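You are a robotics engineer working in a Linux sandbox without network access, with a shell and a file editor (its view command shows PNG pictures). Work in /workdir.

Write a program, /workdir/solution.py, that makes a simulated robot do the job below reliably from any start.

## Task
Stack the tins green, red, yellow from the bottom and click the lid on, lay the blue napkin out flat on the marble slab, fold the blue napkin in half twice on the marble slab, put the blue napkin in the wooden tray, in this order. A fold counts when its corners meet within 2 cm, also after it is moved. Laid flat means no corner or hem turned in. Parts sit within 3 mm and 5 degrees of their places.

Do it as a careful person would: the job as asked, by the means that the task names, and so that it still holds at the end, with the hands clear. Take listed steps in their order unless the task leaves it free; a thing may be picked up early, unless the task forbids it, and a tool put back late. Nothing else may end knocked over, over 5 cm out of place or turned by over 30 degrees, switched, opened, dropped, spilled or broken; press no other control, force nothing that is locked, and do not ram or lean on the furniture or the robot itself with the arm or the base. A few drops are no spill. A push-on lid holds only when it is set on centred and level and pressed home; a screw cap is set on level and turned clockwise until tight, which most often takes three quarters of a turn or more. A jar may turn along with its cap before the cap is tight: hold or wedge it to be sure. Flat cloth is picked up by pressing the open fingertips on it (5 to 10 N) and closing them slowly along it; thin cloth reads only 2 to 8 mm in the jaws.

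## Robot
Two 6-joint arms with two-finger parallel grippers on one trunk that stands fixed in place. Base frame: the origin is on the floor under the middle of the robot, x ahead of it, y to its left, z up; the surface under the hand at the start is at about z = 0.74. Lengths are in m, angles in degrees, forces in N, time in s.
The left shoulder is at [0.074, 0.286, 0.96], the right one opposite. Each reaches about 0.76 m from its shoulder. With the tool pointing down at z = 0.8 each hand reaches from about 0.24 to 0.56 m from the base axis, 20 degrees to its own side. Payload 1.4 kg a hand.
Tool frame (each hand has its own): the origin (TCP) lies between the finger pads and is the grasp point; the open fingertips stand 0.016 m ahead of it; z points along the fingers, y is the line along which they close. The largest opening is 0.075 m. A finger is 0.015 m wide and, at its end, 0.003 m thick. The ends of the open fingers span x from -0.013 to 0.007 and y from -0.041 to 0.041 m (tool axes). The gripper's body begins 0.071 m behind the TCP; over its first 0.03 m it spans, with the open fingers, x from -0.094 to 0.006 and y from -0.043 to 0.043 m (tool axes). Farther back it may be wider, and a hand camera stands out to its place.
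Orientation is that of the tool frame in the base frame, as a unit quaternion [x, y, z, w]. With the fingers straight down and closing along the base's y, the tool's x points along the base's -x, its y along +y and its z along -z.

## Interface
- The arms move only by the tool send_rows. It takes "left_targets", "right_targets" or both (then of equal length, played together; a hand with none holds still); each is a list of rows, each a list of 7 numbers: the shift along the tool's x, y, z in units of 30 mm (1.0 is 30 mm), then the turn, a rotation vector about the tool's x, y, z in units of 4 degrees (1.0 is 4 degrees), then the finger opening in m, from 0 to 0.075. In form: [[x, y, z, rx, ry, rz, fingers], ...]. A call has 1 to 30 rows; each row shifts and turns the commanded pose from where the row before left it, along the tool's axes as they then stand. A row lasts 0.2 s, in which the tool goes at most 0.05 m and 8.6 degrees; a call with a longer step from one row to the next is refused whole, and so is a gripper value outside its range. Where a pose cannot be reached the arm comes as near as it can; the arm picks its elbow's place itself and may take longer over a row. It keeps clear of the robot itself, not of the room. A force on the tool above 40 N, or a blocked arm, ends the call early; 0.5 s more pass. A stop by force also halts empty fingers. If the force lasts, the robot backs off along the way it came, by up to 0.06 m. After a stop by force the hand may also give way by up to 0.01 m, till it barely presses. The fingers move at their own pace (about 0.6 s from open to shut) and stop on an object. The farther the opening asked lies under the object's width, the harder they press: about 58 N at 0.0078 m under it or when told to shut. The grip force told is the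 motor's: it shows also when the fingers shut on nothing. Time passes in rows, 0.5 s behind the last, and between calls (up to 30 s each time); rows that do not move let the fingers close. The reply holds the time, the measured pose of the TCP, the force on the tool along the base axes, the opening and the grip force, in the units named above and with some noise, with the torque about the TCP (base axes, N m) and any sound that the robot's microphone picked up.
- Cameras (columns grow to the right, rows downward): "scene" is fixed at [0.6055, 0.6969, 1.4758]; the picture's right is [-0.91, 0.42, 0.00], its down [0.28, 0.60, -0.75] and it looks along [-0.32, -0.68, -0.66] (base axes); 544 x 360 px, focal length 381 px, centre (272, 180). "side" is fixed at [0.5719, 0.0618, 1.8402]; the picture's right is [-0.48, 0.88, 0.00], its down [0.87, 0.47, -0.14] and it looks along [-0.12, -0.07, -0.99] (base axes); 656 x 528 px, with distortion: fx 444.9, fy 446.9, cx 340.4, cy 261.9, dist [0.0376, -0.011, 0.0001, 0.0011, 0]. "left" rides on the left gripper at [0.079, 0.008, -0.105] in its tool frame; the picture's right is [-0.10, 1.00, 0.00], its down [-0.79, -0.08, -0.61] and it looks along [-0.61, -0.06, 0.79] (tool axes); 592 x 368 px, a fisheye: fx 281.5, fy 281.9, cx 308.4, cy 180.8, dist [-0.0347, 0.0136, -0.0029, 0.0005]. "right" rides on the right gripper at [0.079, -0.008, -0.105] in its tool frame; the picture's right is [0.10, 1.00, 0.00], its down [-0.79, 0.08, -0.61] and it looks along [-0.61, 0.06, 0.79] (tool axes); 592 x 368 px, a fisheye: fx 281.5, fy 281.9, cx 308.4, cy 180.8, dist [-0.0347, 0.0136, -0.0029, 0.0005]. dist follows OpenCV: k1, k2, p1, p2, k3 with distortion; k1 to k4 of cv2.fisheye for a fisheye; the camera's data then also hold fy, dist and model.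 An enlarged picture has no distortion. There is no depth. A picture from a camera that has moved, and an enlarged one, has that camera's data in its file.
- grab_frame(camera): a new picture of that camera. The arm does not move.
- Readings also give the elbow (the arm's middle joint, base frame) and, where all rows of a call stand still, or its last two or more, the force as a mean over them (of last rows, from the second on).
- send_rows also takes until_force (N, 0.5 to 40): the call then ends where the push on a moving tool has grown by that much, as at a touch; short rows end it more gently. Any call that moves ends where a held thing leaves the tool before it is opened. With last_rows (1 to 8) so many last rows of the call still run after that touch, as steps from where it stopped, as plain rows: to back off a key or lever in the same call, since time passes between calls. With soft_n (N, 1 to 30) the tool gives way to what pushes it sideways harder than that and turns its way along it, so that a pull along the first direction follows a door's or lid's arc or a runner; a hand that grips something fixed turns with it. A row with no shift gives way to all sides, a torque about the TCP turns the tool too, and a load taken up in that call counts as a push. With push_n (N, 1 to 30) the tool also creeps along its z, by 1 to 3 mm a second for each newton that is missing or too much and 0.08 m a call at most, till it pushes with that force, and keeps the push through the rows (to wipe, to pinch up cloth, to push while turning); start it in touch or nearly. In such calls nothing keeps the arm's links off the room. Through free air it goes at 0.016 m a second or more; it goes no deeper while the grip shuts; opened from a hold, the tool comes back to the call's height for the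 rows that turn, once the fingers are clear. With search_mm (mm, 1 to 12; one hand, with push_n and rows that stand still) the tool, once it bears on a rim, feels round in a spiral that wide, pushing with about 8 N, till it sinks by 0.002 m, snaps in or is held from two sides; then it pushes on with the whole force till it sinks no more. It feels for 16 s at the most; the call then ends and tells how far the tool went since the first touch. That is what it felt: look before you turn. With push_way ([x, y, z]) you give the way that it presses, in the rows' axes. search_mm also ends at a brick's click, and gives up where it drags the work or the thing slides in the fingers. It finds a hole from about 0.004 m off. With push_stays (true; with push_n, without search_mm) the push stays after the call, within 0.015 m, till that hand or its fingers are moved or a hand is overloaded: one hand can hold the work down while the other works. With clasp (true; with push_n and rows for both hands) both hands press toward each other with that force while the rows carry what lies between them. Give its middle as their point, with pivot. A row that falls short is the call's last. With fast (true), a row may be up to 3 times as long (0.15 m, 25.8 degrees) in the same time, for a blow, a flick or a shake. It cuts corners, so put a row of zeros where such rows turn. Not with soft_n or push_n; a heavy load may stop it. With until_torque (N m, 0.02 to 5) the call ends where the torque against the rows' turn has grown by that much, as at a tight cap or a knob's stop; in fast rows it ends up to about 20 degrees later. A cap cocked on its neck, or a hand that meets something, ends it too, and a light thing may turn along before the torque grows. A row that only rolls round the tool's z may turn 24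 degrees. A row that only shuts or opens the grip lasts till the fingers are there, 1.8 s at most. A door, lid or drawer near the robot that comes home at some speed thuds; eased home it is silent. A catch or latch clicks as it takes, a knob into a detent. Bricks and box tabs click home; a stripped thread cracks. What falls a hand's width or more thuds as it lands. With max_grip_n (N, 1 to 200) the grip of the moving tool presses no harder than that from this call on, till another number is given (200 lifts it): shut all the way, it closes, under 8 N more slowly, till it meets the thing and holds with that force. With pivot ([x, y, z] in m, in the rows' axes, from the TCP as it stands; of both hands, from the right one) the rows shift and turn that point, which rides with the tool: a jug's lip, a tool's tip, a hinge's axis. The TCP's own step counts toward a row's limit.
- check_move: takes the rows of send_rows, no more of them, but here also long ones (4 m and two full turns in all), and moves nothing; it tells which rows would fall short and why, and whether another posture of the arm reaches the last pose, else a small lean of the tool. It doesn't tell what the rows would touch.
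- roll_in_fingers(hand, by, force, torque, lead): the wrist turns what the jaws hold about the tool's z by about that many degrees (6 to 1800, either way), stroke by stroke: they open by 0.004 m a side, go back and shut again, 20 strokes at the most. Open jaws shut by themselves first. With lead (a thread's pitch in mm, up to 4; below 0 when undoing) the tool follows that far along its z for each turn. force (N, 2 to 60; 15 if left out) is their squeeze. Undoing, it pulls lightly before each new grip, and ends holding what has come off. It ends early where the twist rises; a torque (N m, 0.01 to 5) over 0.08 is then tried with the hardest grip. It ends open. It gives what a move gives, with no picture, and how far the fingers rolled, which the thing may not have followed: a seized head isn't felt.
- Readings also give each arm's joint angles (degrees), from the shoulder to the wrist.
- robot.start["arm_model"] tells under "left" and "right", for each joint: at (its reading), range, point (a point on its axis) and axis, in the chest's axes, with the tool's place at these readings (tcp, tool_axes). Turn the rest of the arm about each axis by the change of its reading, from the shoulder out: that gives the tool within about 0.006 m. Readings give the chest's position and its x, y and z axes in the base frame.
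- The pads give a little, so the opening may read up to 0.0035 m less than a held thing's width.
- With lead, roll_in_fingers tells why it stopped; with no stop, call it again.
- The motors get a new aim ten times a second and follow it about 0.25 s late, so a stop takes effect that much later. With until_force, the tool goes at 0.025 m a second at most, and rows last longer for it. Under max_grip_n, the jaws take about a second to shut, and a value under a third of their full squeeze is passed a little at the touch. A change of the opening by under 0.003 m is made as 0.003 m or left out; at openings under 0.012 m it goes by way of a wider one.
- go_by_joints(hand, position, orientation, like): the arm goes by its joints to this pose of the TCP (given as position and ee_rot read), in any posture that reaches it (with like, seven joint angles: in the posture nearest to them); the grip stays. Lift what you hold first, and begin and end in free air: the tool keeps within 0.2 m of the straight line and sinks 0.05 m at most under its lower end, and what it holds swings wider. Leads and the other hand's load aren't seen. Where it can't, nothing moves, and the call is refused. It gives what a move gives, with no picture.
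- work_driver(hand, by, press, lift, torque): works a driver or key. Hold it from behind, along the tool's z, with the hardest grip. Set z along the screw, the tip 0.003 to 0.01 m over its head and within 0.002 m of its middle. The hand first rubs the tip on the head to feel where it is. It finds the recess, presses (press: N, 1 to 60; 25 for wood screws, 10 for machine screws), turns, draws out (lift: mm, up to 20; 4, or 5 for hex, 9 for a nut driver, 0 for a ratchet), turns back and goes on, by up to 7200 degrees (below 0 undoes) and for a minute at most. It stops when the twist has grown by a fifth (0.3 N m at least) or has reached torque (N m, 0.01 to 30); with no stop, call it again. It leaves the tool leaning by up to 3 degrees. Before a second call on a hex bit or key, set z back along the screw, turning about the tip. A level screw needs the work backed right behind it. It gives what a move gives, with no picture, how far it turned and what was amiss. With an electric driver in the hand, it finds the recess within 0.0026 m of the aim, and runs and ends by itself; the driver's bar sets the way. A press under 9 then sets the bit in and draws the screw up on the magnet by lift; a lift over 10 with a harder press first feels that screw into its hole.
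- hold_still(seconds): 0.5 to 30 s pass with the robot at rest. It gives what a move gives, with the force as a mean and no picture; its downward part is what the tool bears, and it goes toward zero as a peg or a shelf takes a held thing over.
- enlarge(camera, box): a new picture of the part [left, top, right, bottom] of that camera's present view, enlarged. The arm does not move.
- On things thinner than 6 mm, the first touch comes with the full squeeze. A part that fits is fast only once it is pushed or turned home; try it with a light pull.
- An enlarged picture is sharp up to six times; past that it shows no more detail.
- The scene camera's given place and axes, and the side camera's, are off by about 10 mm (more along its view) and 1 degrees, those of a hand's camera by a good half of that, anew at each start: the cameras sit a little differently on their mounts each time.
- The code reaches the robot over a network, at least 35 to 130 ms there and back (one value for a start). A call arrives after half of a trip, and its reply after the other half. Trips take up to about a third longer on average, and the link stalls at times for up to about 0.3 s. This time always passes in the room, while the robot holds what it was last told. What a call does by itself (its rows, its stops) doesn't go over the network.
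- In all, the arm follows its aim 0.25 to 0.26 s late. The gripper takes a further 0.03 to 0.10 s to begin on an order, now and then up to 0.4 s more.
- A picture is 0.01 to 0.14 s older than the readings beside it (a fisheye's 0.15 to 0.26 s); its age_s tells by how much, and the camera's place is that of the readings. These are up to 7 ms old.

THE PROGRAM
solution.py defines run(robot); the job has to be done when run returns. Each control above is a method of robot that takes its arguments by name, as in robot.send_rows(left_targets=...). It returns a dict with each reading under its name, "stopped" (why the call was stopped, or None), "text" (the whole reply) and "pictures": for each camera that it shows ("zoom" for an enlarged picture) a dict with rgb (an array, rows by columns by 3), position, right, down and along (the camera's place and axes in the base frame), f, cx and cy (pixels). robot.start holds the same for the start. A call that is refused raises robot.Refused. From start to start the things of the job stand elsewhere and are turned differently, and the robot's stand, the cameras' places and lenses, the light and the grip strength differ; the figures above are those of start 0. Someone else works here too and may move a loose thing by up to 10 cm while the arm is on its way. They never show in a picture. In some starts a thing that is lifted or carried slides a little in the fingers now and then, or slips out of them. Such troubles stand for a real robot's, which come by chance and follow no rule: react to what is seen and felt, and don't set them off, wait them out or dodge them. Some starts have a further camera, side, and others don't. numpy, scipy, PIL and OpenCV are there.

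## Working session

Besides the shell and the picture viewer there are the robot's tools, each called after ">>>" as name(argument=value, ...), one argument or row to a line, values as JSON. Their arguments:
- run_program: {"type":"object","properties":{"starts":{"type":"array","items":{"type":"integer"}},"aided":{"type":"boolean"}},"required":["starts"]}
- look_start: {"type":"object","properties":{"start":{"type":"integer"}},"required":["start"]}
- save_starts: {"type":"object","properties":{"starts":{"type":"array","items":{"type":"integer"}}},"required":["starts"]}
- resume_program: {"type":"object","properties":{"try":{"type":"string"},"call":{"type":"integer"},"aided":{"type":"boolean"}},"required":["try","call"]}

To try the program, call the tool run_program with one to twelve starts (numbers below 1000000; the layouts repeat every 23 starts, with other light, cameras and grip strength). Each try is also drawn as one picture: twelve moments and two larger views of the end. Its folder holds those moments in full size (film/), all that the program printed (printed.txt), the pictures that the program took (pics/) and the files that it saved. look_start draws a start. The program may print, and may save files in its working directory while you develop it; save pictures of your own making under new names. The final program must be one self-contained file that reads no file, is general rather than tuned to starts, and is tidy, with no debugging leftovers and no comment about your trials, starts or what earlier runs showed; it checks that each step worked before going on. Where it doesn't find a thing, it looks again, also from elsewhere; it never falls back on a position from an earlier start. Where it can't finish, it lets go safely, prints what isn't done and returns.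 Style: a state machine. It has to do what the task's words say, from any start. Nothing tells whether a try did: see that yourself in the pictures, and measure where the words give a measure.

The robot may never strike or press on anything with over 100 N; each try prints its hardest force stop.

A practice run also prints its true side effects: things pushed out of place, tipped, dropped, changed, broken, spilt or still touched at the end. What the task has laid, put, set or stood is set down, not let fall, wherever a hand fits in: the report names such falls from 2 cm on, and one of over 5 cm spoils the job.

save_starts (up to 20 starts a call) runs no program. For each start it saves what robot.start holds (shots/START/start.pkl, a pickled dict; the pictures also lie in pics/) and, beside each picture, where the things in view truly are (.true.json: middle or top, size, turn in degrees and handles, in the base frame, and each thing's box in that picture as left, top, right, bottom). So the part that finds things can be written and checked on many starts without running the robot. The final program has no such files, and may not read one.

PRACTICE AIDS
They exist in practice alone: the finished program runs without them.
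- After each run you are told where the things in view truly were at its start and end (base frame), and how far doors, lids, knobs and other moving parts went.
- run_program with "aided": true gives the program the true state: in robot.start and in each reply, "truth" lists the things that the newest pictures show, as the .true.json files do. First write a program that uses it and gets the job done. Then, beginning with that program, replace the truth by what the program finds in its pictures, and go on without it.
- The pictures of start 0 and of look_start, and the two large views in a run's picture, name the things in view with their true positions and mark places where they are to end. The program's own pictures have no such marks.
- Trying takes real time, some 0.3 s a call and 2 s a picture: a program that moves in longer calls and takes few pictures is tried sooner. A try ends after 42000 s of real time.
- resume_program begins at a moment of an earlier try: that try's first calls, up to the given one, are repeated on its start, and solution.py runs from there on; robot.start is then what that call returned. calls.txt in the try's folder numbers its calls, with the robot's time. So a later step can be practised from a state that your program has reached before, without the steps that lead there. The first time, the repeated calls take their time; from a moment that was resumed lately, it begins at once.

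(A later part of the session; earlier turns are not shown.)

View /workdir/view/v.png

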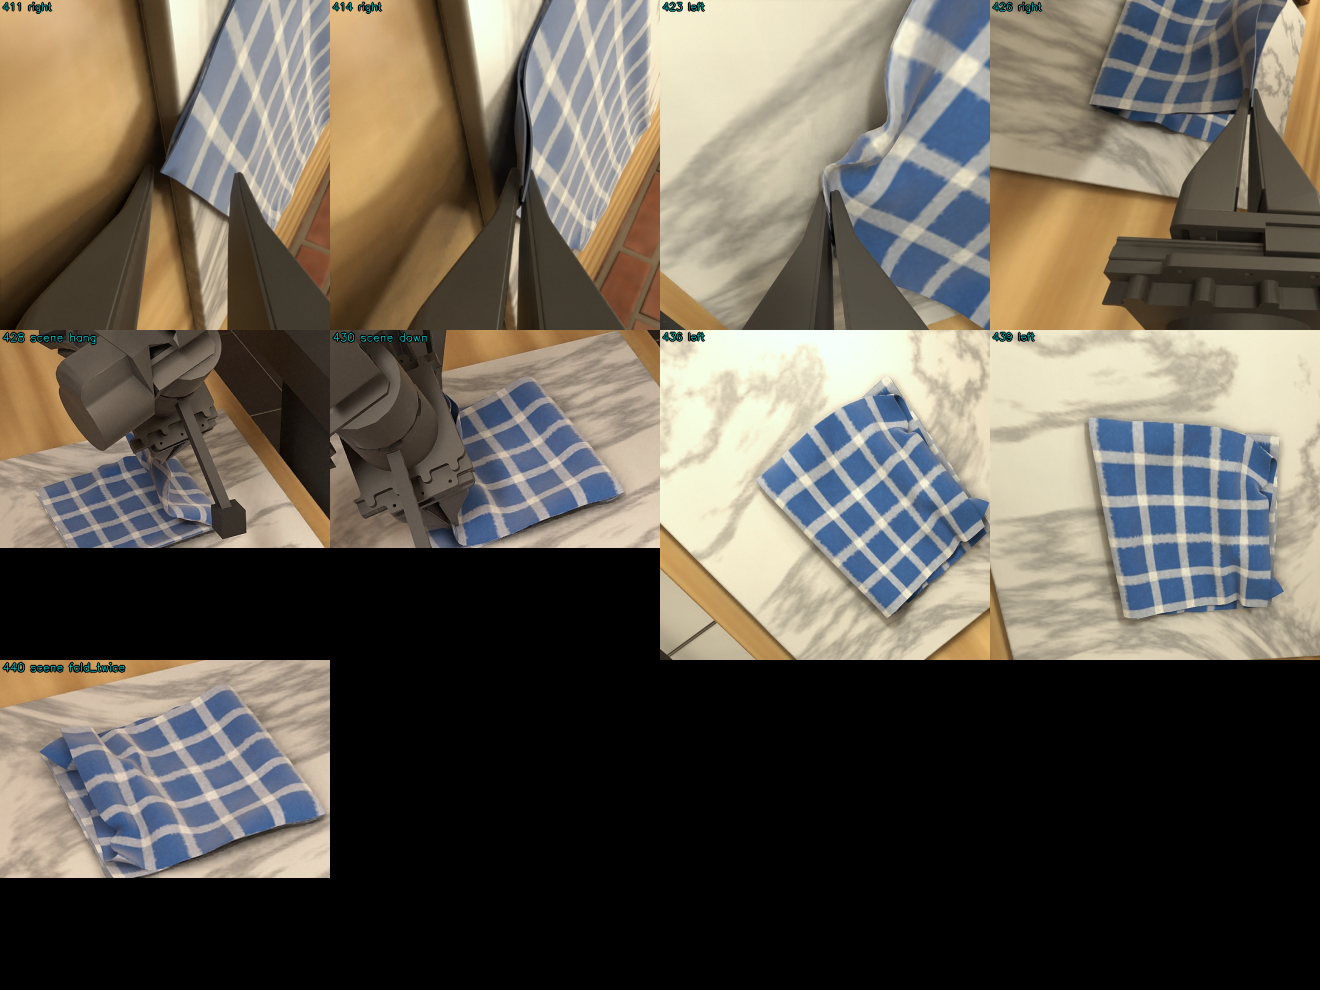

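```bash
cd /workdir && wc -l src/*.py exp/*.py dev/*.py | tail -50 && cat src/e_cloth.py
```

```text
    27 dev/cal2.py
    15 dev/cal5.py
     7 dev/ck.py
    76 dev/clothhooks.py
    46 dev/dry.py
    24 dev/dry2.py
    16 dev/dry3.py
    20 dev/dry4.py
     9 dev/ed.py
    29 dev/ff.py
    43 dev/hooks.py
    19 dev/id2.py
    32 dev/jobhooks.py
    18 dev/kin.py
    28 dev/lib.py
     7 dev/m.py
    19 dev/mont.py
    29 dev/n.py
    25 dev/naps.py
    23 dev/r.py
    19 dev/rem.py
    14 dev/seq.py
    15 dev/show.py
    13 dev/summ.py
    15 dev/t.py
    23 dev/t_cloth.py
    11 dev/t_cyc.py
    19 dev/t_f1.py
    22 dev/t_f1b.py
    13 dev/t_f1c.py
     9 dev/t_f2.py
    15 dev/t_f2b.py
    27 dev/t_f2c.py
    19 dev/t_f2d.py
    20 dev/t_fit.py
    24 dev/t_fold.py
    23 dev/t_kin.py
    19 dev/t_lane.py
    15 dev/t_m2.py
    10 dev/t_mid.py
    26 dev/t_relief.py
     8 dev/t_sc.py
    22 dev/t_tins.py
    11 dev/t_tips.py
    17 dev/t_tray.py
     7 dev/v.py
     5 dev/v1.py
    11 dev/v2.py
     9 dev/vv.py
  4666 total


# ---------------------------------------------------------------- handling cloth

@dataclass
class Bite:
    """A pinch at the cloth's edge: the point on the edge, the direction into the cloth, and how much that direction matters."""
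    edge: np.ndarray
    inward: np.ndarray
    keenness: float = 3.0
    depth: float = 0.028
    dip: float = np.radians(2)
    later: callable = lambda poses, yaws: 0

    @classmethod
    def astride(cls, point, across, width, keenness=30.0):
        """A pinch with both fingertips on the cloth, which raises a ridge through a point."""
        return cls(point - (width / 2 - 0.01) * across, across, keenness, width - 0.01, 0.0)

    @property
    def width(self):
        return self.depth + 0.01

    @property
    def middle(self):
        return self.edge + (self.depth - self.width / 2) * self.inward


def drape(start, end, curve=1.25):
    """Points from a high start to a low end along which hanging cloth is laid out without slack."""
    heights = np.linspace(1, 0, 7)[:, None]
    return end + level(start - end) * heights ** curve + (start - end) * UP * heights


def flap_pose(tip, onward, side, slant, angle):
    """The pose of a hand, its camera to one side, that took cloth at a slant to the onward direction and has turned it over by an angle."""
    upright = hand_pose(tip, bearing(onward) + side * np.pi / 2, np.clip(slant, -1, 1), bearing(onward) + np.pi / 2)
    return pose(turn((angle - np.pi / 2)[..., None] * np.cross(UP, onward)) @ upright[..., :3, :3], tip)


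class ClothHands:
    """Pinching cloth up, carrying it and letting it go, with one hand or both."""

    def __init__(self, rig):
        self.rig = rig
        self.holders, self.misses = [], 0

    # ------------------------------------------------------------ planning

    def pinch_options(self, arm, bite, other_balls):
        """The cheapest hand poses for a bite, the outer fingertip a little the lower, and their costs."""
        rolls, tilts = np.radians(combinations(np.arange(-112.5, 113, 7.5), np.arange(-42, 46, 6)))
        yaws = arm.outward(bite.middle) + rolls + wrap(bearing(bite.inward) - arm.outward(bite.middle), np.radians(7.5))
        fingertips = bite.middle + np.array([-1, 1])[:, None, None] * bite.width / 2 * heading(yaws + np.pi / 2)
        surfaces = self.rig.on_surface(np.concatenate([fingertips + offset for offset in ring(0, 0.012, 4)]))[..., 2]
        lowest_edge = np.clip(0.05 * tilts, -0.008, 0.006)[:, None] * AHEAD
        middles = at_height(fingertips.mean(0), surfaces.max(0) + bite.width / 2 * np.sin(bite.dip))
        poses = hand_pose(middles, yaws, tilts) @ pose(np.eye(3), -lowest_edge)
        poses[:, :3, :3] = turn(bite.dip * np.cross(bite.inward, UP)) @ poses[:, :3, :3]
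        askew = wrap(yaws + np.pi / 2 - bearing(bite.inward), np.pi)
        costs = (sum(self.rig.strain(arm, shifted(poses, lift * UP), 0.04, other_balls=other_balls) for lift in (0, 0.035))
                 + bite.keenness * askew ** 2 + bite.later(poses, yaws) + tilts ** 2 + 0.02 * rolls ** 2 + 200 * np.ptp(surfaces, axis=0))
        cheapest = np.argsort(costs)[:100]
        return poses[cheapest], costs[cheapest]

    def plan_pinches(self, bites):
        """A pose for each hand's bite, and their cost."""
        other_balls = NO_ARM if len(bites) == 2 else None
        poses, costs = zip(*(self.pinch_options(arm, bite, other_balls) for arm, bite in bites.items()))
        total = costs[0]
        if len(bites) == 2:
            first, second = (arm.balls(arm.solve(options)[0], 0.04) for arm, options in zip(bites, poses))
            apart = arms_apart(first[:, None], second)
            total = costs[0][:, None] + costs[1] + np.where(apart > 0.012, np.maximum(1 - apart / 0.04, 0), np.inf)
        picks = np.unravel_index(total.argmin(), total.shape)
        return {arm: options[pick] for arm, options, pick in zip(bites, poses, picks)}, total.min()

    @staticmethod
    def overturn(arm, goal, twist):
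        """The cost of pinching so that the wrist is overturned once it has made a twist on its way to a goal."""
        return lambda poses, yaws: 3 * np.maximum(np.abs(yaws + twist - arm.outward(goal)) - 1.85, 0) ** 2

    def stiff_carry(self, arm, way, turned):
        """The cost of pinching so that the hand, once turned, cannot keep its attitude along a way."""
        return lambda poses, yaws: 3 * np.minimum(self.rig.strain(arm, pose(turned @ poses[:, :3, :3], way[:, None]), 0.025, (), NO_ARM), 2).mean(0)

    def nearest_route(self, arm, wishes, other_balls=None, rigour=5):
        """Hand poses at the wished places; where reach and room demand it they lean about the held edge, or else wring it."""
        steps = np.array([-75, -58, -42, -28, -16, -7, 0, 7, 16, 28, 42, 58, 75])
        rolls, slants, leans = np.radians(combinations(steps[1:-1], steps, np.arange(-78, 79, 13)))
        closing = wishes[:, None, :3, 1]
        turns = yawed(rolls) @ turn(leans[:, None] * unit(np.cross(UP, closing))) @ turn(slants[:, None] * closing)
        options = pose(turns @ wishes[:, None, :3, :3], wishes[:, None, :3, 3])
        late = 8 * np.linspace(0, 1, len(wishes))[:, None] ** 8
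        costs = (0.5 + late) * leans ** 2 + (rigour + late) * (rolls ** 2 + slants ** 2) + 100 * (arm.chain.solve(options)[1] < 0)
        kept = np.arange(len(wishes))[:, None], np.argsort(costs)[:, :600]
        costs = costs[kept] + 3 * self.rig.strain(arm, options[kept], 0.025, other_balls=other_balls)
        return self.rig.cheapest_route(arm, options[kept], costs, arm.pose)

    def nearest_routes(self, wishes, rigour):
        """The same for all holding hands, which keep clear of each other."""
        plans = []
        for order in itertools.permutations(wishes):
            routes, total, balls = {}, 0.0, None if len(wishes) == 1 else NO_ARM
            for arm in order:
                routes[arm], cost = self.nearest_route(arm, wishes[arm], balls, rigour)
                total, balls = total + cost, arm.balls(arm.solve(routes[arm])[0], 0.025)[:, None]
            plans.append((routes, total))
        routes, total = min(plans, key=lambda plan: plan[1])
        if np.isinf(total):
            raise Setback("no free way for the napkin")
        return routes

    def plan_carry(self, ways, twist, lean, rigour):
        """Routes through each hand's points; the hands turn by twist and end leaning into the last leg."""
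        ways = {arm: np.array([arm.tip, *way]) for arm, way in ways.items()}
        legs = np.diff(list(ways.values()), axis=1)
        counts = np.ceil(norm(legs).max(0) / 0.044).astype(int)
        shares = np.linspace(0, 1, counts.sum() + 1)[1:]
        lean_axis = np.cross(UP, unit(level(legs[:, -1].sum(0))))
        turns = turn(lean * shares[:, None] ** 2 * lean_axis) @ yawed(twist * np.minimum(2 * shares, 1))
        wishes = {arm: pose(turns @ arm.pose[:3, :3],
                            np.concatenate([np.linspace(a, b, n + 1)[1:] for a, b, n in zip(way, way[1:], counts)]))
                  for arm, way in ways.items()}
        return self.nearest_routes(wishes, rigour)

    # ------------------------------------------------------------ doing

    @staticmethod
    def holds_cloth(arm):
        return 0.0008 < arm.opening < 0.02

    def check_hold(self, arms):
        if not all(map(self.holds_cloth, arms)):
            raise Setback("the napkin slipped from the fingers")

    def touch(self, bites, force):
        """Presses each hand's fingertips on the cloth at its bite."""
        rig = self.rig
        for other in map(rig.other, reversed(bites)):
            if other not in self.holders:
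                rig.rest(other)
        poses, cost = self.plan_pinches(bites)
        if np.isinf(cost):
            raise Setback("the napkin cannot be reached there")
        for arm, target in poses.items():
            rig.travel(arm, shifted(target, 0.035 * UP - 0.025 * target[:3, 2]), bites[arm].width)
        over = {arm: shifted(target, 0.007 * UP) for arm, target in poses.items()}
        rig.follow({arm: [shifted(target, 0.025 * UP), target] for arm, target in over.items()}, 0.015)
        rig.settle(over, 0.0012, 3)
        rig.press(dict.fromkeys(bites, -force * UP), 2, 0.006)

    def pinch(self, bites):
        """Shuts the fingertips slowly along the cloth, the inner ones staying put; after a miss they press harder."""
        rig = self.rig
        self.touch(bites, 6 + 2 * (self.misses % 3))
        self.holders += bites
        rig.press({arm: 1.5 * bite.inward for arm, bite in bites.items()}, 1)
        shut = np.r_[np.linspace(0, 0.65, 7)[1:], 1]
        try:
            rig.send({arm: arm.shifted_aims(shut[:, None] * bite.width / 2 * bite.inward) for arm, bite in bites.items()},
                     {arm: (1 - shut) * bite.width for arm, bite in bites.items()})
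        except Setback:
            rig.set_jaws(dict.fromkeys(bites, 0.0))
        self.misses = 0 if all(map(self.holds_cloth, bites)) else self.misses + 1
        if self.misses:
            self.release(bites)
            raise Setback("the cloth did not come up between the fingers")

    def gather(self, bites, force, lift=0.0):
        """Raises a ridge between the fingertips and shuts them on it, lifted by so much; a ridge that bunches is spread again."""
        rig = self.rig
        self.touch(bites, force)
        pressed = {arm: [arm.aim] * 5 for arm in bites}
        openings = {arm: bite.width * np.linspace(1, 0.3, 6) for arm, bite in bites.items()}
        self.holders += bites
        rig.send(pressed, {arm: openings[arm][1:] for arm in bites})
        if lift:
            rig.send({arm: [arm.solve(shifted(arm.pose, lift * UP))[0]] * 2 for arm in bites})
        rig.set_jaws(dict.fromkeys(bites, 0.0))
        if not all(self.holds_cloth(arm) and arm.opening < 0.0066 for arm in bites):
            self.holders = []
            rig.set_jaws({arm: openings[arm][-1] for arm in bites})
            rig.send(pressed, {arm: openings[arm][-2::-1] for arm in bites})
            self.withdraw(bites)
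            raise Setback("the cloth did not come up in a clean ridge")

    def scoop(self, arm, corner, legs, goal):
        """Takes a corner that overhangs the slab by its faces, so that it can be turned over onto a goal; returns the grip's slant."""
        rig, gape = self.rig, 0.03
        sides, slants = combinations([-1, 1], np.radians(np.arange(30, 81, 5)))
        pointings = bearing(legs[0]) + slants
        tip = at_height(corner + [PP['ka'], PP['kb']] @ legs, rig.table)
        options = hand_pose(tip, pointings + sides * np.pi / 2, np.radians(62), pointings) @ pose(np.eye(3), -gape / 2 * sides[:, None] * LEFT)
        readies = shifted(options, 0.003 * UP - 0.035 * heading(pointings))
        ends = flap_pose(goal + 0.015 * UP, legs[0], sides, slants, np.radians(np.arange(70, 121, 5))[:, None])
        rig.rest(rig.other(arm))
        costs = (rig.strain(arm, shifted(np.array([options, readies]), 0.04 * UP), gape).sum(0)
                 - 0.3 * (arm.solve(ends)[1] > 4).sum(0) + 1.2 * np.abs(slants - 0.85))
        if np.isinf(costs.min()):
            raise Setback("the napkin's corner cannot be reached there")
        best = costs.argmin()
        under, ready = options[best], readies[best]
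        rig.travel(arm, shifted(ready, 0.05 * UP), gape)
        rig.follow({arm: [shifted(ready, 0.01 * UP), ready]}, 0.015)
        rig.settle({arm: ready}, 0.0012, 3)
        rig.send({arm: arm.pushing(blend(shifted(ready, -0.004 * UP), under, np.linspace(0, 1, 7)), -3 * UP)})
        log('NOTE under', sides[best], np.degrees(slants[best]).round(), mm(rig.slab.beyond(corner)), mm(arm.tip - under[:3, 3]), arm.force); close_up(rig, arm)
        self.holders.append(arm)
        rig.send({arm: [arm.solve(shifted(under, 0.006 * UP))[0]] * 5}, {arm: gape * np.array([1, 1, 0.7, 0.4, 0])})
        log('NOTE in hand', mm(sorted(apply(inverse(arm.pose), truec(rig)), key=norm)[:2]), arm.opening, mm(arm.tip - corner)); close_up(rig, arm)
        if not 0.0014 < arm.opening < 0.0066:
            self.release([arm])
            raise Setback("the fingers did not catch both layers")
        return slants[best]

    def sweep(self, arm, spot, outward):
        """Pins the cloth at a spot with one fingertip while the other, a little higher, brushes outward over it."""
        bite = Bite(spot, -outward, 10.0, 0.004, np.radians(-2))
        openings = np.linspace(bite.width, JAW_OPEN, 10)[1:]
        self.touch({arm: bite}, 4)
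        self.rig.send({arm: arm.shifted_aims(0.6 * (openings - bite.width)[:, None] * outward)}, {arm: openings})
        self.withdraw([arm])

    def carry(self, ways, twist=0.0, lean=0.0, pace=0.03, rigour=5):
        """Takes the holding hands through their points, pausing at the top."""
        routes = self.plan_carry(ways, twist, lean, rigour)
        heights = np.mean(list(routes.values()), axis=0)[:, 2, 3]
        stops = sorted({0, 1 + heights.argmax(), len(heights)})
        for first, last in zip(stops, stops[1:]):
            self.rig.follow({arm: route[first:last] for arm, route in routes.items()}, pace)
            self.check_hold(ways)

    def turn_over(self, origins, slants, onward, pace, stations):
        """Takes an end, which each hand took at a slant to the onward direction, through stations: how far onward
        and up from each hand's origin, and by how many degrees it is turned over."""
        steps, angles = np.array(stations)[:, :2] @ [onward, UP], np.radians(stations)[:, 2]
        sides = {arm: -np.sign(arm.pose[:3, 1] @ yawed(slant) @ onward) for arm, slant in slants.items()}
        routes = self.nearest_routes({arm: flap_pose(origins[arm] + steps, onward, sides[arm], slants[arm], angles) for arm in sides}, 10)
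        log('NOTE route', *[f"{a.name[0]} {desc(a.pose)} > {desc(q[0])} {desc(q[len(q)//2])} {desc(q[-1])} room {a.solve(q)[1].min():.0f}" for a, q in sorted(routes.items(), key=lambda x: x[0].name)])
        self.rig.follow(routes, pace)
        self.check_hold(routes)

    def release(self, arms):
        """Opens the jaws and draws the fingers out backwards."""
        rig, arms = self.rig, list(arms)
        self.holders = [arm for arm in self.holders if arm not in arms]
        rig.set_jaws(dict.fromkeys(arms, 0.025))
        self.withdraw(arms)

    def withdraw(self, arms):
        steps = np.array([[0, 0.002], [0.012, 0.002], [0.024, 0.002], [0.035, 0.004], [0.04, 0.015], [0.04, 0.035]])
        self.rig.follow({arm: self.nearest_route(arm, shifted(arm.pose, steps @ [-arm.pose[:3, 2], UP]))[0]
                         for arm in arms}, 0.014)

    def plan_slide(self, arm, start, goal, twist, facing, leads):
        """The cost of sliding cloth with an arm, that arm, and its hand's poses."""
        rig, best_lead = self.rig, leads[0]
        yaws, tilts, leads = combinations(facing + np.radians(np.arange(0, 360, 15)), np.radians(np.arange(-40, 41, 10)), leads)
        shares = np.linspace(0, 1, int(max(norm(goal - start) / 0.014, abs(twist) / 0.08)) + 4)[:, None]
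        chords = shares * np.sinc(shares * twist / 2 / np.pi) / np.sinc(twist / 2 / np.pi)
        middles = start + chords[..., None] * (yawed((shares - 1) * twist / 2) @ (goal - start))
        tips = middles + leads[:, None] * heading(facing + shares * twist)
        floor = rig.on_surface(goal)[2]
        poses = hand_pose(at_height(tips, floor + 0.006), yaws + shares * twist, tilts)
        stations = poses[np.linspace(0, len(poses) - 1, 5).astype(int)]
        costs = (sum(rig.strain(arm, shifted(stations, lift * UP), JAW_OPEN, (), NO_ARM).sum(0) for lift in (0, 0.035))
                 + 2 * wrap(yaws - facing, np.pi) ** 2 + tilts ** 2 + 30 * np.abs(leads - best_lead)
                 + 10 * (rig.on_surface(tips + ring(0, 0.015, 4)[:, None, None])[..., 2] != floor).any(1).mean(0))
        return costs.min(), arm, poses[:, costs.argmin()]

    def slide(self, start, goal, twist, facing, leads, force=6):
        """Moves flat cloth like a sheet, its middle from start to goal, under open fingertips that face a bearing.

        They press at one of the leads ahead of its middle, the first if they can.
        """
        rig = self.rig
        cost, arm, poses = min((self.plan_slide(arm, start, goal, twist, facing, leads) for arm in rig.arms), key=lambda plan: plan[0])
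        if np.isinf(cost):
            raise Setback("the napkin cannot be slid there")
        rig.rest(rig.other(arm))
        rig.travel(arm, shifted(poses[0], 0.035 * UP))
        rig.go(arm, poses[0], 0.015)
        rig.settle({arm: poses[0]}, 0.0015, 2)
        rig.press({arm: -force * UP}, 3)
        track, touched = arm.pushing(poses, -force * UP), arm.tip
        rig.send({arm: track[1:] - track[0] + arm.aim})
        lag = level(poses[-1, :3, 3] - poses[0, :3, 3] + touched - arm.tip)
        rig.swing({arm: arm.aim + arm.pushing(shifted(poses[-1], lag), -force * UP) - track[-1]}, 0.012)
        rig.swing({arm: arm.solve(shifted(arm.pose, 0.002 * UP))[0]}, 0.015)
        rig.go(arm, shifted(poses[-1], 0.035 * UP), 0.015)
```

```bash
cd /workdir && cat src/f_job.py && cat exp/common.py exp/k.py exp/loop.py
```

```text
# ---------------------------------------------------------------- the job

class Job:
    """The state machine: each state is a method that returns the name of the next one."""

    AFTER_SETBACK = {"calibrate": "calibrate", "find_parts": "find_parts", "move_part": "find_parts"}
    PATIENCE = {"calibrate": 4, "find_parts": 10, "fold_once": 8, "finish": 3}
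    REMEDIES = ("scrape", "sweep", "scrape", "sweep", "scrape")

    def __init__(self, robot):
        self.rig = Rig(robot)
        self.tiffin, self.napkin = Tiffin(self.rig), Napkin(self.rig)
        self.state, self.visits = "calibrate", collections.Counter()
        self.folds, self.layings, self.remedies = 0, 0, 0

    def calibrate(self):
        self.rig.locate_slab()
        self.rig.calibrate()
        return "find_parts"

    def find_parts(self):
        if self.tiffin.next is None:
            return "find_napkin"
        self.tiffin.survey()
        return "move_part"

    def move_part(self):
        self.tiffin.move_next()
        return "move_part" if self.tiffin.next else "find_napkin"

    def find_napkin(self):
        self.napkin.search()
        return self.next_for_napkin()

    def next_for_napkin(self):
        """The state that follows from how the napkin lies; a fold only counts while the napkin keeps its shape."""
        napkin = self.napkin
        if self.folds == 2 and napkin.is_quartered():
            napkin.locate_tray()
            if napkin.is_in_tray():
                return "finish"
            return "tuck_in" if self.rig.tray.beyond(napkin.cloth.centre) < -0.055 else "line_up"
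        if self.folds == 1 and napkin.is_halved():
            return "fold_twice" if napkin.overhangs() else "slide_out"
        self.folds = 0
        if napkin.is_flat():
            return "fold_once" if napkin.lies_at(self.rig.slab.centre) else "centre"
        if napkin.is_nearly_flat() and self.remedies < len(self.REMEDIES):
            self.remedies += 1
            return self.REMEDIES[self.remedies - 1]
        if napkin.shows_near_hem() and not napkin.is_folded() and self.layings < 2:
            return "lay_flat"
        return "draw_out" if napkin.is_in_reach() else "fetch"

    def fetch(self):
        self.napkin.fetch()
        return "find_napkin"

    def draw_out(self):
        self.layings, self.remedies = 0, 0
        self.napkin.draw_out()
        return "stretch"

    def stretch(self):
        self.napkin.stretch()
        return self.next_for_napkin()

    def lay_flat(self):
        self.layings, self.remedies = self.layings + 1, 0
        self.napkin.lay_flat()
        return self.next_for_napkin()

    def scrape(self):
        self.napkin.scrape()
        return self.next_for_napkin()

    def sweep(self):
        self.napkin.sweep()
        return self.next_for_napkin()

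    def centre(self):
        self.napkin.slide_to(self.rig.slab.centre, self.napkin.skew_to(self.rig.slab))
        return self.next_for_napkin()

    def fold_once(self):
        self.folds = 1 if self.napkin.fold_once() <= FOLD_TOLERANCE else 0
        return self.next_for_napkin()

    def slide_out(self):
        self.napkin.slide_out()
        return self.next_for_napkin()

    def fold_twice(self):
        self.folds = 2 if self.napkin.fold_twice() <= FOLD_TOLERANCE else 0
        return self.next_for_napkin()

    def line_up(self):
        if self.rig.slab.beyond(self.napkin.cloth.centre) < -0.04:
            self.napkin.line_up()
        return "put_away" if self.napkin.is_quartered() else "find_napkin"

    def put_away(self):
        self.napkin.put_away()
        return self.next_for_napkin()

    def tuck_in(self):
        self.napkin.slide_to(self.rig.tray.centre, self.napkin.skew_to(self.rig.tray), 10)
        return self.next_for_napkin()

    def finish(self):
        for arm in self.rig.arms:
            self.rig.rest(arm)
        return "done"

    def step(self):
        """Runs one state; after a setback the hands put down what they hold, and the robot looks again."""
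        try:
            self.state = getattr(self, self.state)()
        except (Setback, self.rig.robot.Refused) as setback:
            self.report(setback)
            self.state = self.AFTER_SETBACK.get(self.state, "find_napkin")
            with contextlib.suppress(Setback, self.rig.robot.Refused):
                self.tiffin.put_back()
                self.napkin.put_down()

    def report(self, setback):
        print(f"Setback in {self.state}: {setback}")

    def left_to_do(self):
        stacking = ["click the lid on" if name == "lid" else f"stack the {name} tin" for name in PARTS[len(self.tiffin.stack):]]
        folding = ["lay the napkin flat and fold it", "fold the napkin a second time", "put the napkin in the tray"]
        return stacking + folding[self.folds:]

    def run(self):
        while self.state != "done" and self.visits[self.state] < self.PATIENCE.get(self.state, 30):
            self.visits[self.state] += 1
            self.step()
        if self.state == "done":
            print("The job is done.")
            return
        with contextlib.suppress(Setback, self.rig.robot.Refused):
            self.finish()
        print("Not done: " + "; ".join(self.left_to_do()) + ".")


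def run(robot):
    Job(robot).run()
mm=lambda x:(np.array(x)*1e3).round().astype(int).tolist()
def runno(): return int(os.getcwd().split('/runs/')[1][:3])
def truec(rig):
    sl=rig.slab; return sl.centre+(np.array(tru('blue napkin')['own_corners'])-SPY.truth['marble slab']['top'])@yawed(sl.yaw).T
def spread4(tag=''):
    if 'blue napkin' not in SPY.truth: return
    c=np.array(tru('blue napkin')['own_corners']); d=cdist(c,c)[np.triu_indices(4,1)]; log('SPREAD',tag,mm(d[d<0.15]),mm(c-[0,0,0.75]),'top',mm(tru('blue napkin')['top_z']-0.75))
MOMENTS={}
def moment(run,ck,call=None):
    for l in open(f'/workdir/runs/{run}/calls.txt'):
        if l.split()[0]==str(call or ck): MOMENTS[float(l.split()[1])]=(run,ck,call or ck)
def moment2(run,ck,run2,call):
    for l in open(f'/workdir/runs/{run2}/calls.txt'):
        if l.split()[0]==str(call): MOMENTS[float(l.split()[1])]=(run,ck,call)
def auto(f):
    global run
    def run(robot):
        k=min(MOMENTS,key=lambda k:abs(k-robot.start['time'])); job=quick(robot,*MOMENTS[k]); log('FROM',MOMENTS[k]); job.__dict__.setdefault('leeway',1.0)
        try: f(job,job.rig,job.napkin)
        except Exception: log(traceback.format_exc())
        log('END')
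STOP=(); ONCE=True; MAXV=3
def main(job):
    while job.state!='done' and job.visits[job.state]<MAXV and job.state not in STOP:
        s=job.state; job.visits[s]+=1; job.step()
        if s in('fold_once','fold_twice','put_away'):
            fixed('scene',job.napkin.cloth.centre,0.14 if s=='fold_once' else 0.1,s); spread4(s)
            if ONCE and (s=='put_away' and job.state!='find_napkin' or not job.folds and job.state!='find_napkin'): break
def onward(job,rig,n): job.state='find_napkin'; main(job)
def relc(rig,tag,ref=2):
    c=truec(rig); d=cdist(c,c).max(); log('REL',tag,mm(c-at_height(c[ref],rig.slab.centre[2])),'max3',mm(d),'max2',mm(cdist(c[:,:2],c[:,:2]).max()),'ref',mm(c[ref,:2]),'top',mm(tru('blue napkin')['top_z']-0.75))
_rel=ClothHands.release
def _rel2(h,arms): arms=list(arms); log('  release at',[round(a.opening*1e3,1) for a in arms]); _rel(h,arms)
ClothHands.release=_rel2
def rec(tag,rig,**k):
    if 'blue napkin' in SPY.truth: pickle.dump(dict(tag=tag,n=SPY.n,true=truec(rig),top=tru('blue napkin')['top_z'],tips={a.name:a.pose for a in rig.arms},jaws={a.name:a.opening for a in rig.arms},**k),open('rec.pkl','ab'))
def _around(name):
    f=getattr(Napkin,name)
    def g(n):
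        rec('before '+name,n.rig,est=n.cloth.corners); r=f(n); rec('after '+name,n.rig,est=n.cloth.corners,box=n.cloth.box,r=r); log('  RESULT',name,r and round(r*1e3)); return r
    setattr(Napkin,name,g)
for _n in('fold_once','fold_twice','line_up','put_away'): _around(_n)
_wrap(Napkin,'worst_flaw',lambda n,r:log('  flaw',mm(r[0]-n.cloth.centre)[:2],r[1].round(1)[:2],mm(r[2])))
JAM=0.0075; PP=dict(slant=0.85,a=0.021,b=0.021,d=0.03,ka=0.015,kb=0.013,x=0.46,z=0.013)
_wrap(Rig,'set_jaws',lambda rig,r,o:max(o.values())==0 and JOB[0].napkin.hands.holders and log('  shut',[round(a.opening*1e3,1) for a in o]))
_wrap(ClothHands,'pinch',lambda h,*a:rec('pinched',h.rig)); _wrap(ClothHands,'gather',lambda h,*a:rec('pinched',h.rig))
_wrap(Swatch,'find',lambda s,r,views,guess,legs,*a:rec('find',JOB[0].rig,guess=guess,legs=legs,tints=s.tints,found=r,est=JOB[0].napkin.cloth.corners))
_wrap(Napkin,'put_away',lambda n,r:n.find_corner(n.swatches[2],1))
moment('191_start15',403); STOP=('line_up','draw_out','lay_flat'); FOLD_TOLERANCE=1
def f(job,rig,n): job.visits.clear(); job.visits['fold_twice']=2; job.state='fold_twice'; main(job)
Napkin.locate_tray=lambda n:setattr(n.rig,'tray',Square(np.array([0.468,0.6,0.762]),0.02,TRAY_SIDE))
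auto(f)
FOLD_TOLERANCE=np.inf; LIMIT=1e9; SOFT,HARD=4300,5500
def _carried(h,r,ways,*a,**k):
    if JOB[0].state in('fold_once','fold_twice'):
        fixed('scene',np.mean([a.tip for a in ways],0)-0.04*UP,0.16 if len(ways)>1 else 0.12,'carried'); rec('carried',h.rig)
_wrap(ClothHands,'carry',_carried)
def _shut(rig,r,o):
    if max(o.values())==0 and JOB[0].state in('fold_once','fold_twice'):
        for a in o: close_up(rig,a,0.07)
_wrap(Rig,'set_jaws',_shut)
def main(job):
    rnd=np.random.default_rng(int(os.getcwd().split('start')[-1].split('/')[0])+1000*runno()); el=lambda:time.time()-SPY.t0; errors=0
    while job.state!='done' and el()<HARD+400*job.folds and errors<5 and job.visits['find_parts']<10:
        s=job.state; job.visits[s]+=1
        if s in('fold_once','fold_twice'):
            PP.update({k:float(rnd.choice(v)) for k,v in CHOICES.items()}); log('PP',PP); rec('PP',job.rig,pp=dict(PP))
        try:
            job.step()
            if s in('fold_once','fold_twice','put_away') and job.state!='find_napkin':
                fixed('scene',job.napkin.cloth.centre,0.14 if s=='fold_once' else 0.1,s); spread4(s)
                c=np.array(tru('blue napkin')['own_corners']); d=np.sort(cdist(c,c)[np.triu_indices(4,1)])
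                if job.folds and (d[1]>0.022 if s=='fold_once' else s=='fold_twice' and el()<SOFT):
                    job.folds=0; job.state=job.next_for_napkin()
        except Exception: log(traceback.format_exc()); errors+=1; job.state='find_napkin'
CHOICES=dict(w1=[0.04,0.046],lean1=[0.6,1.05],drag1=[0.005,0.06],off2=[0,0.015],f2=[8,16],lift2=[0,0.003])
```

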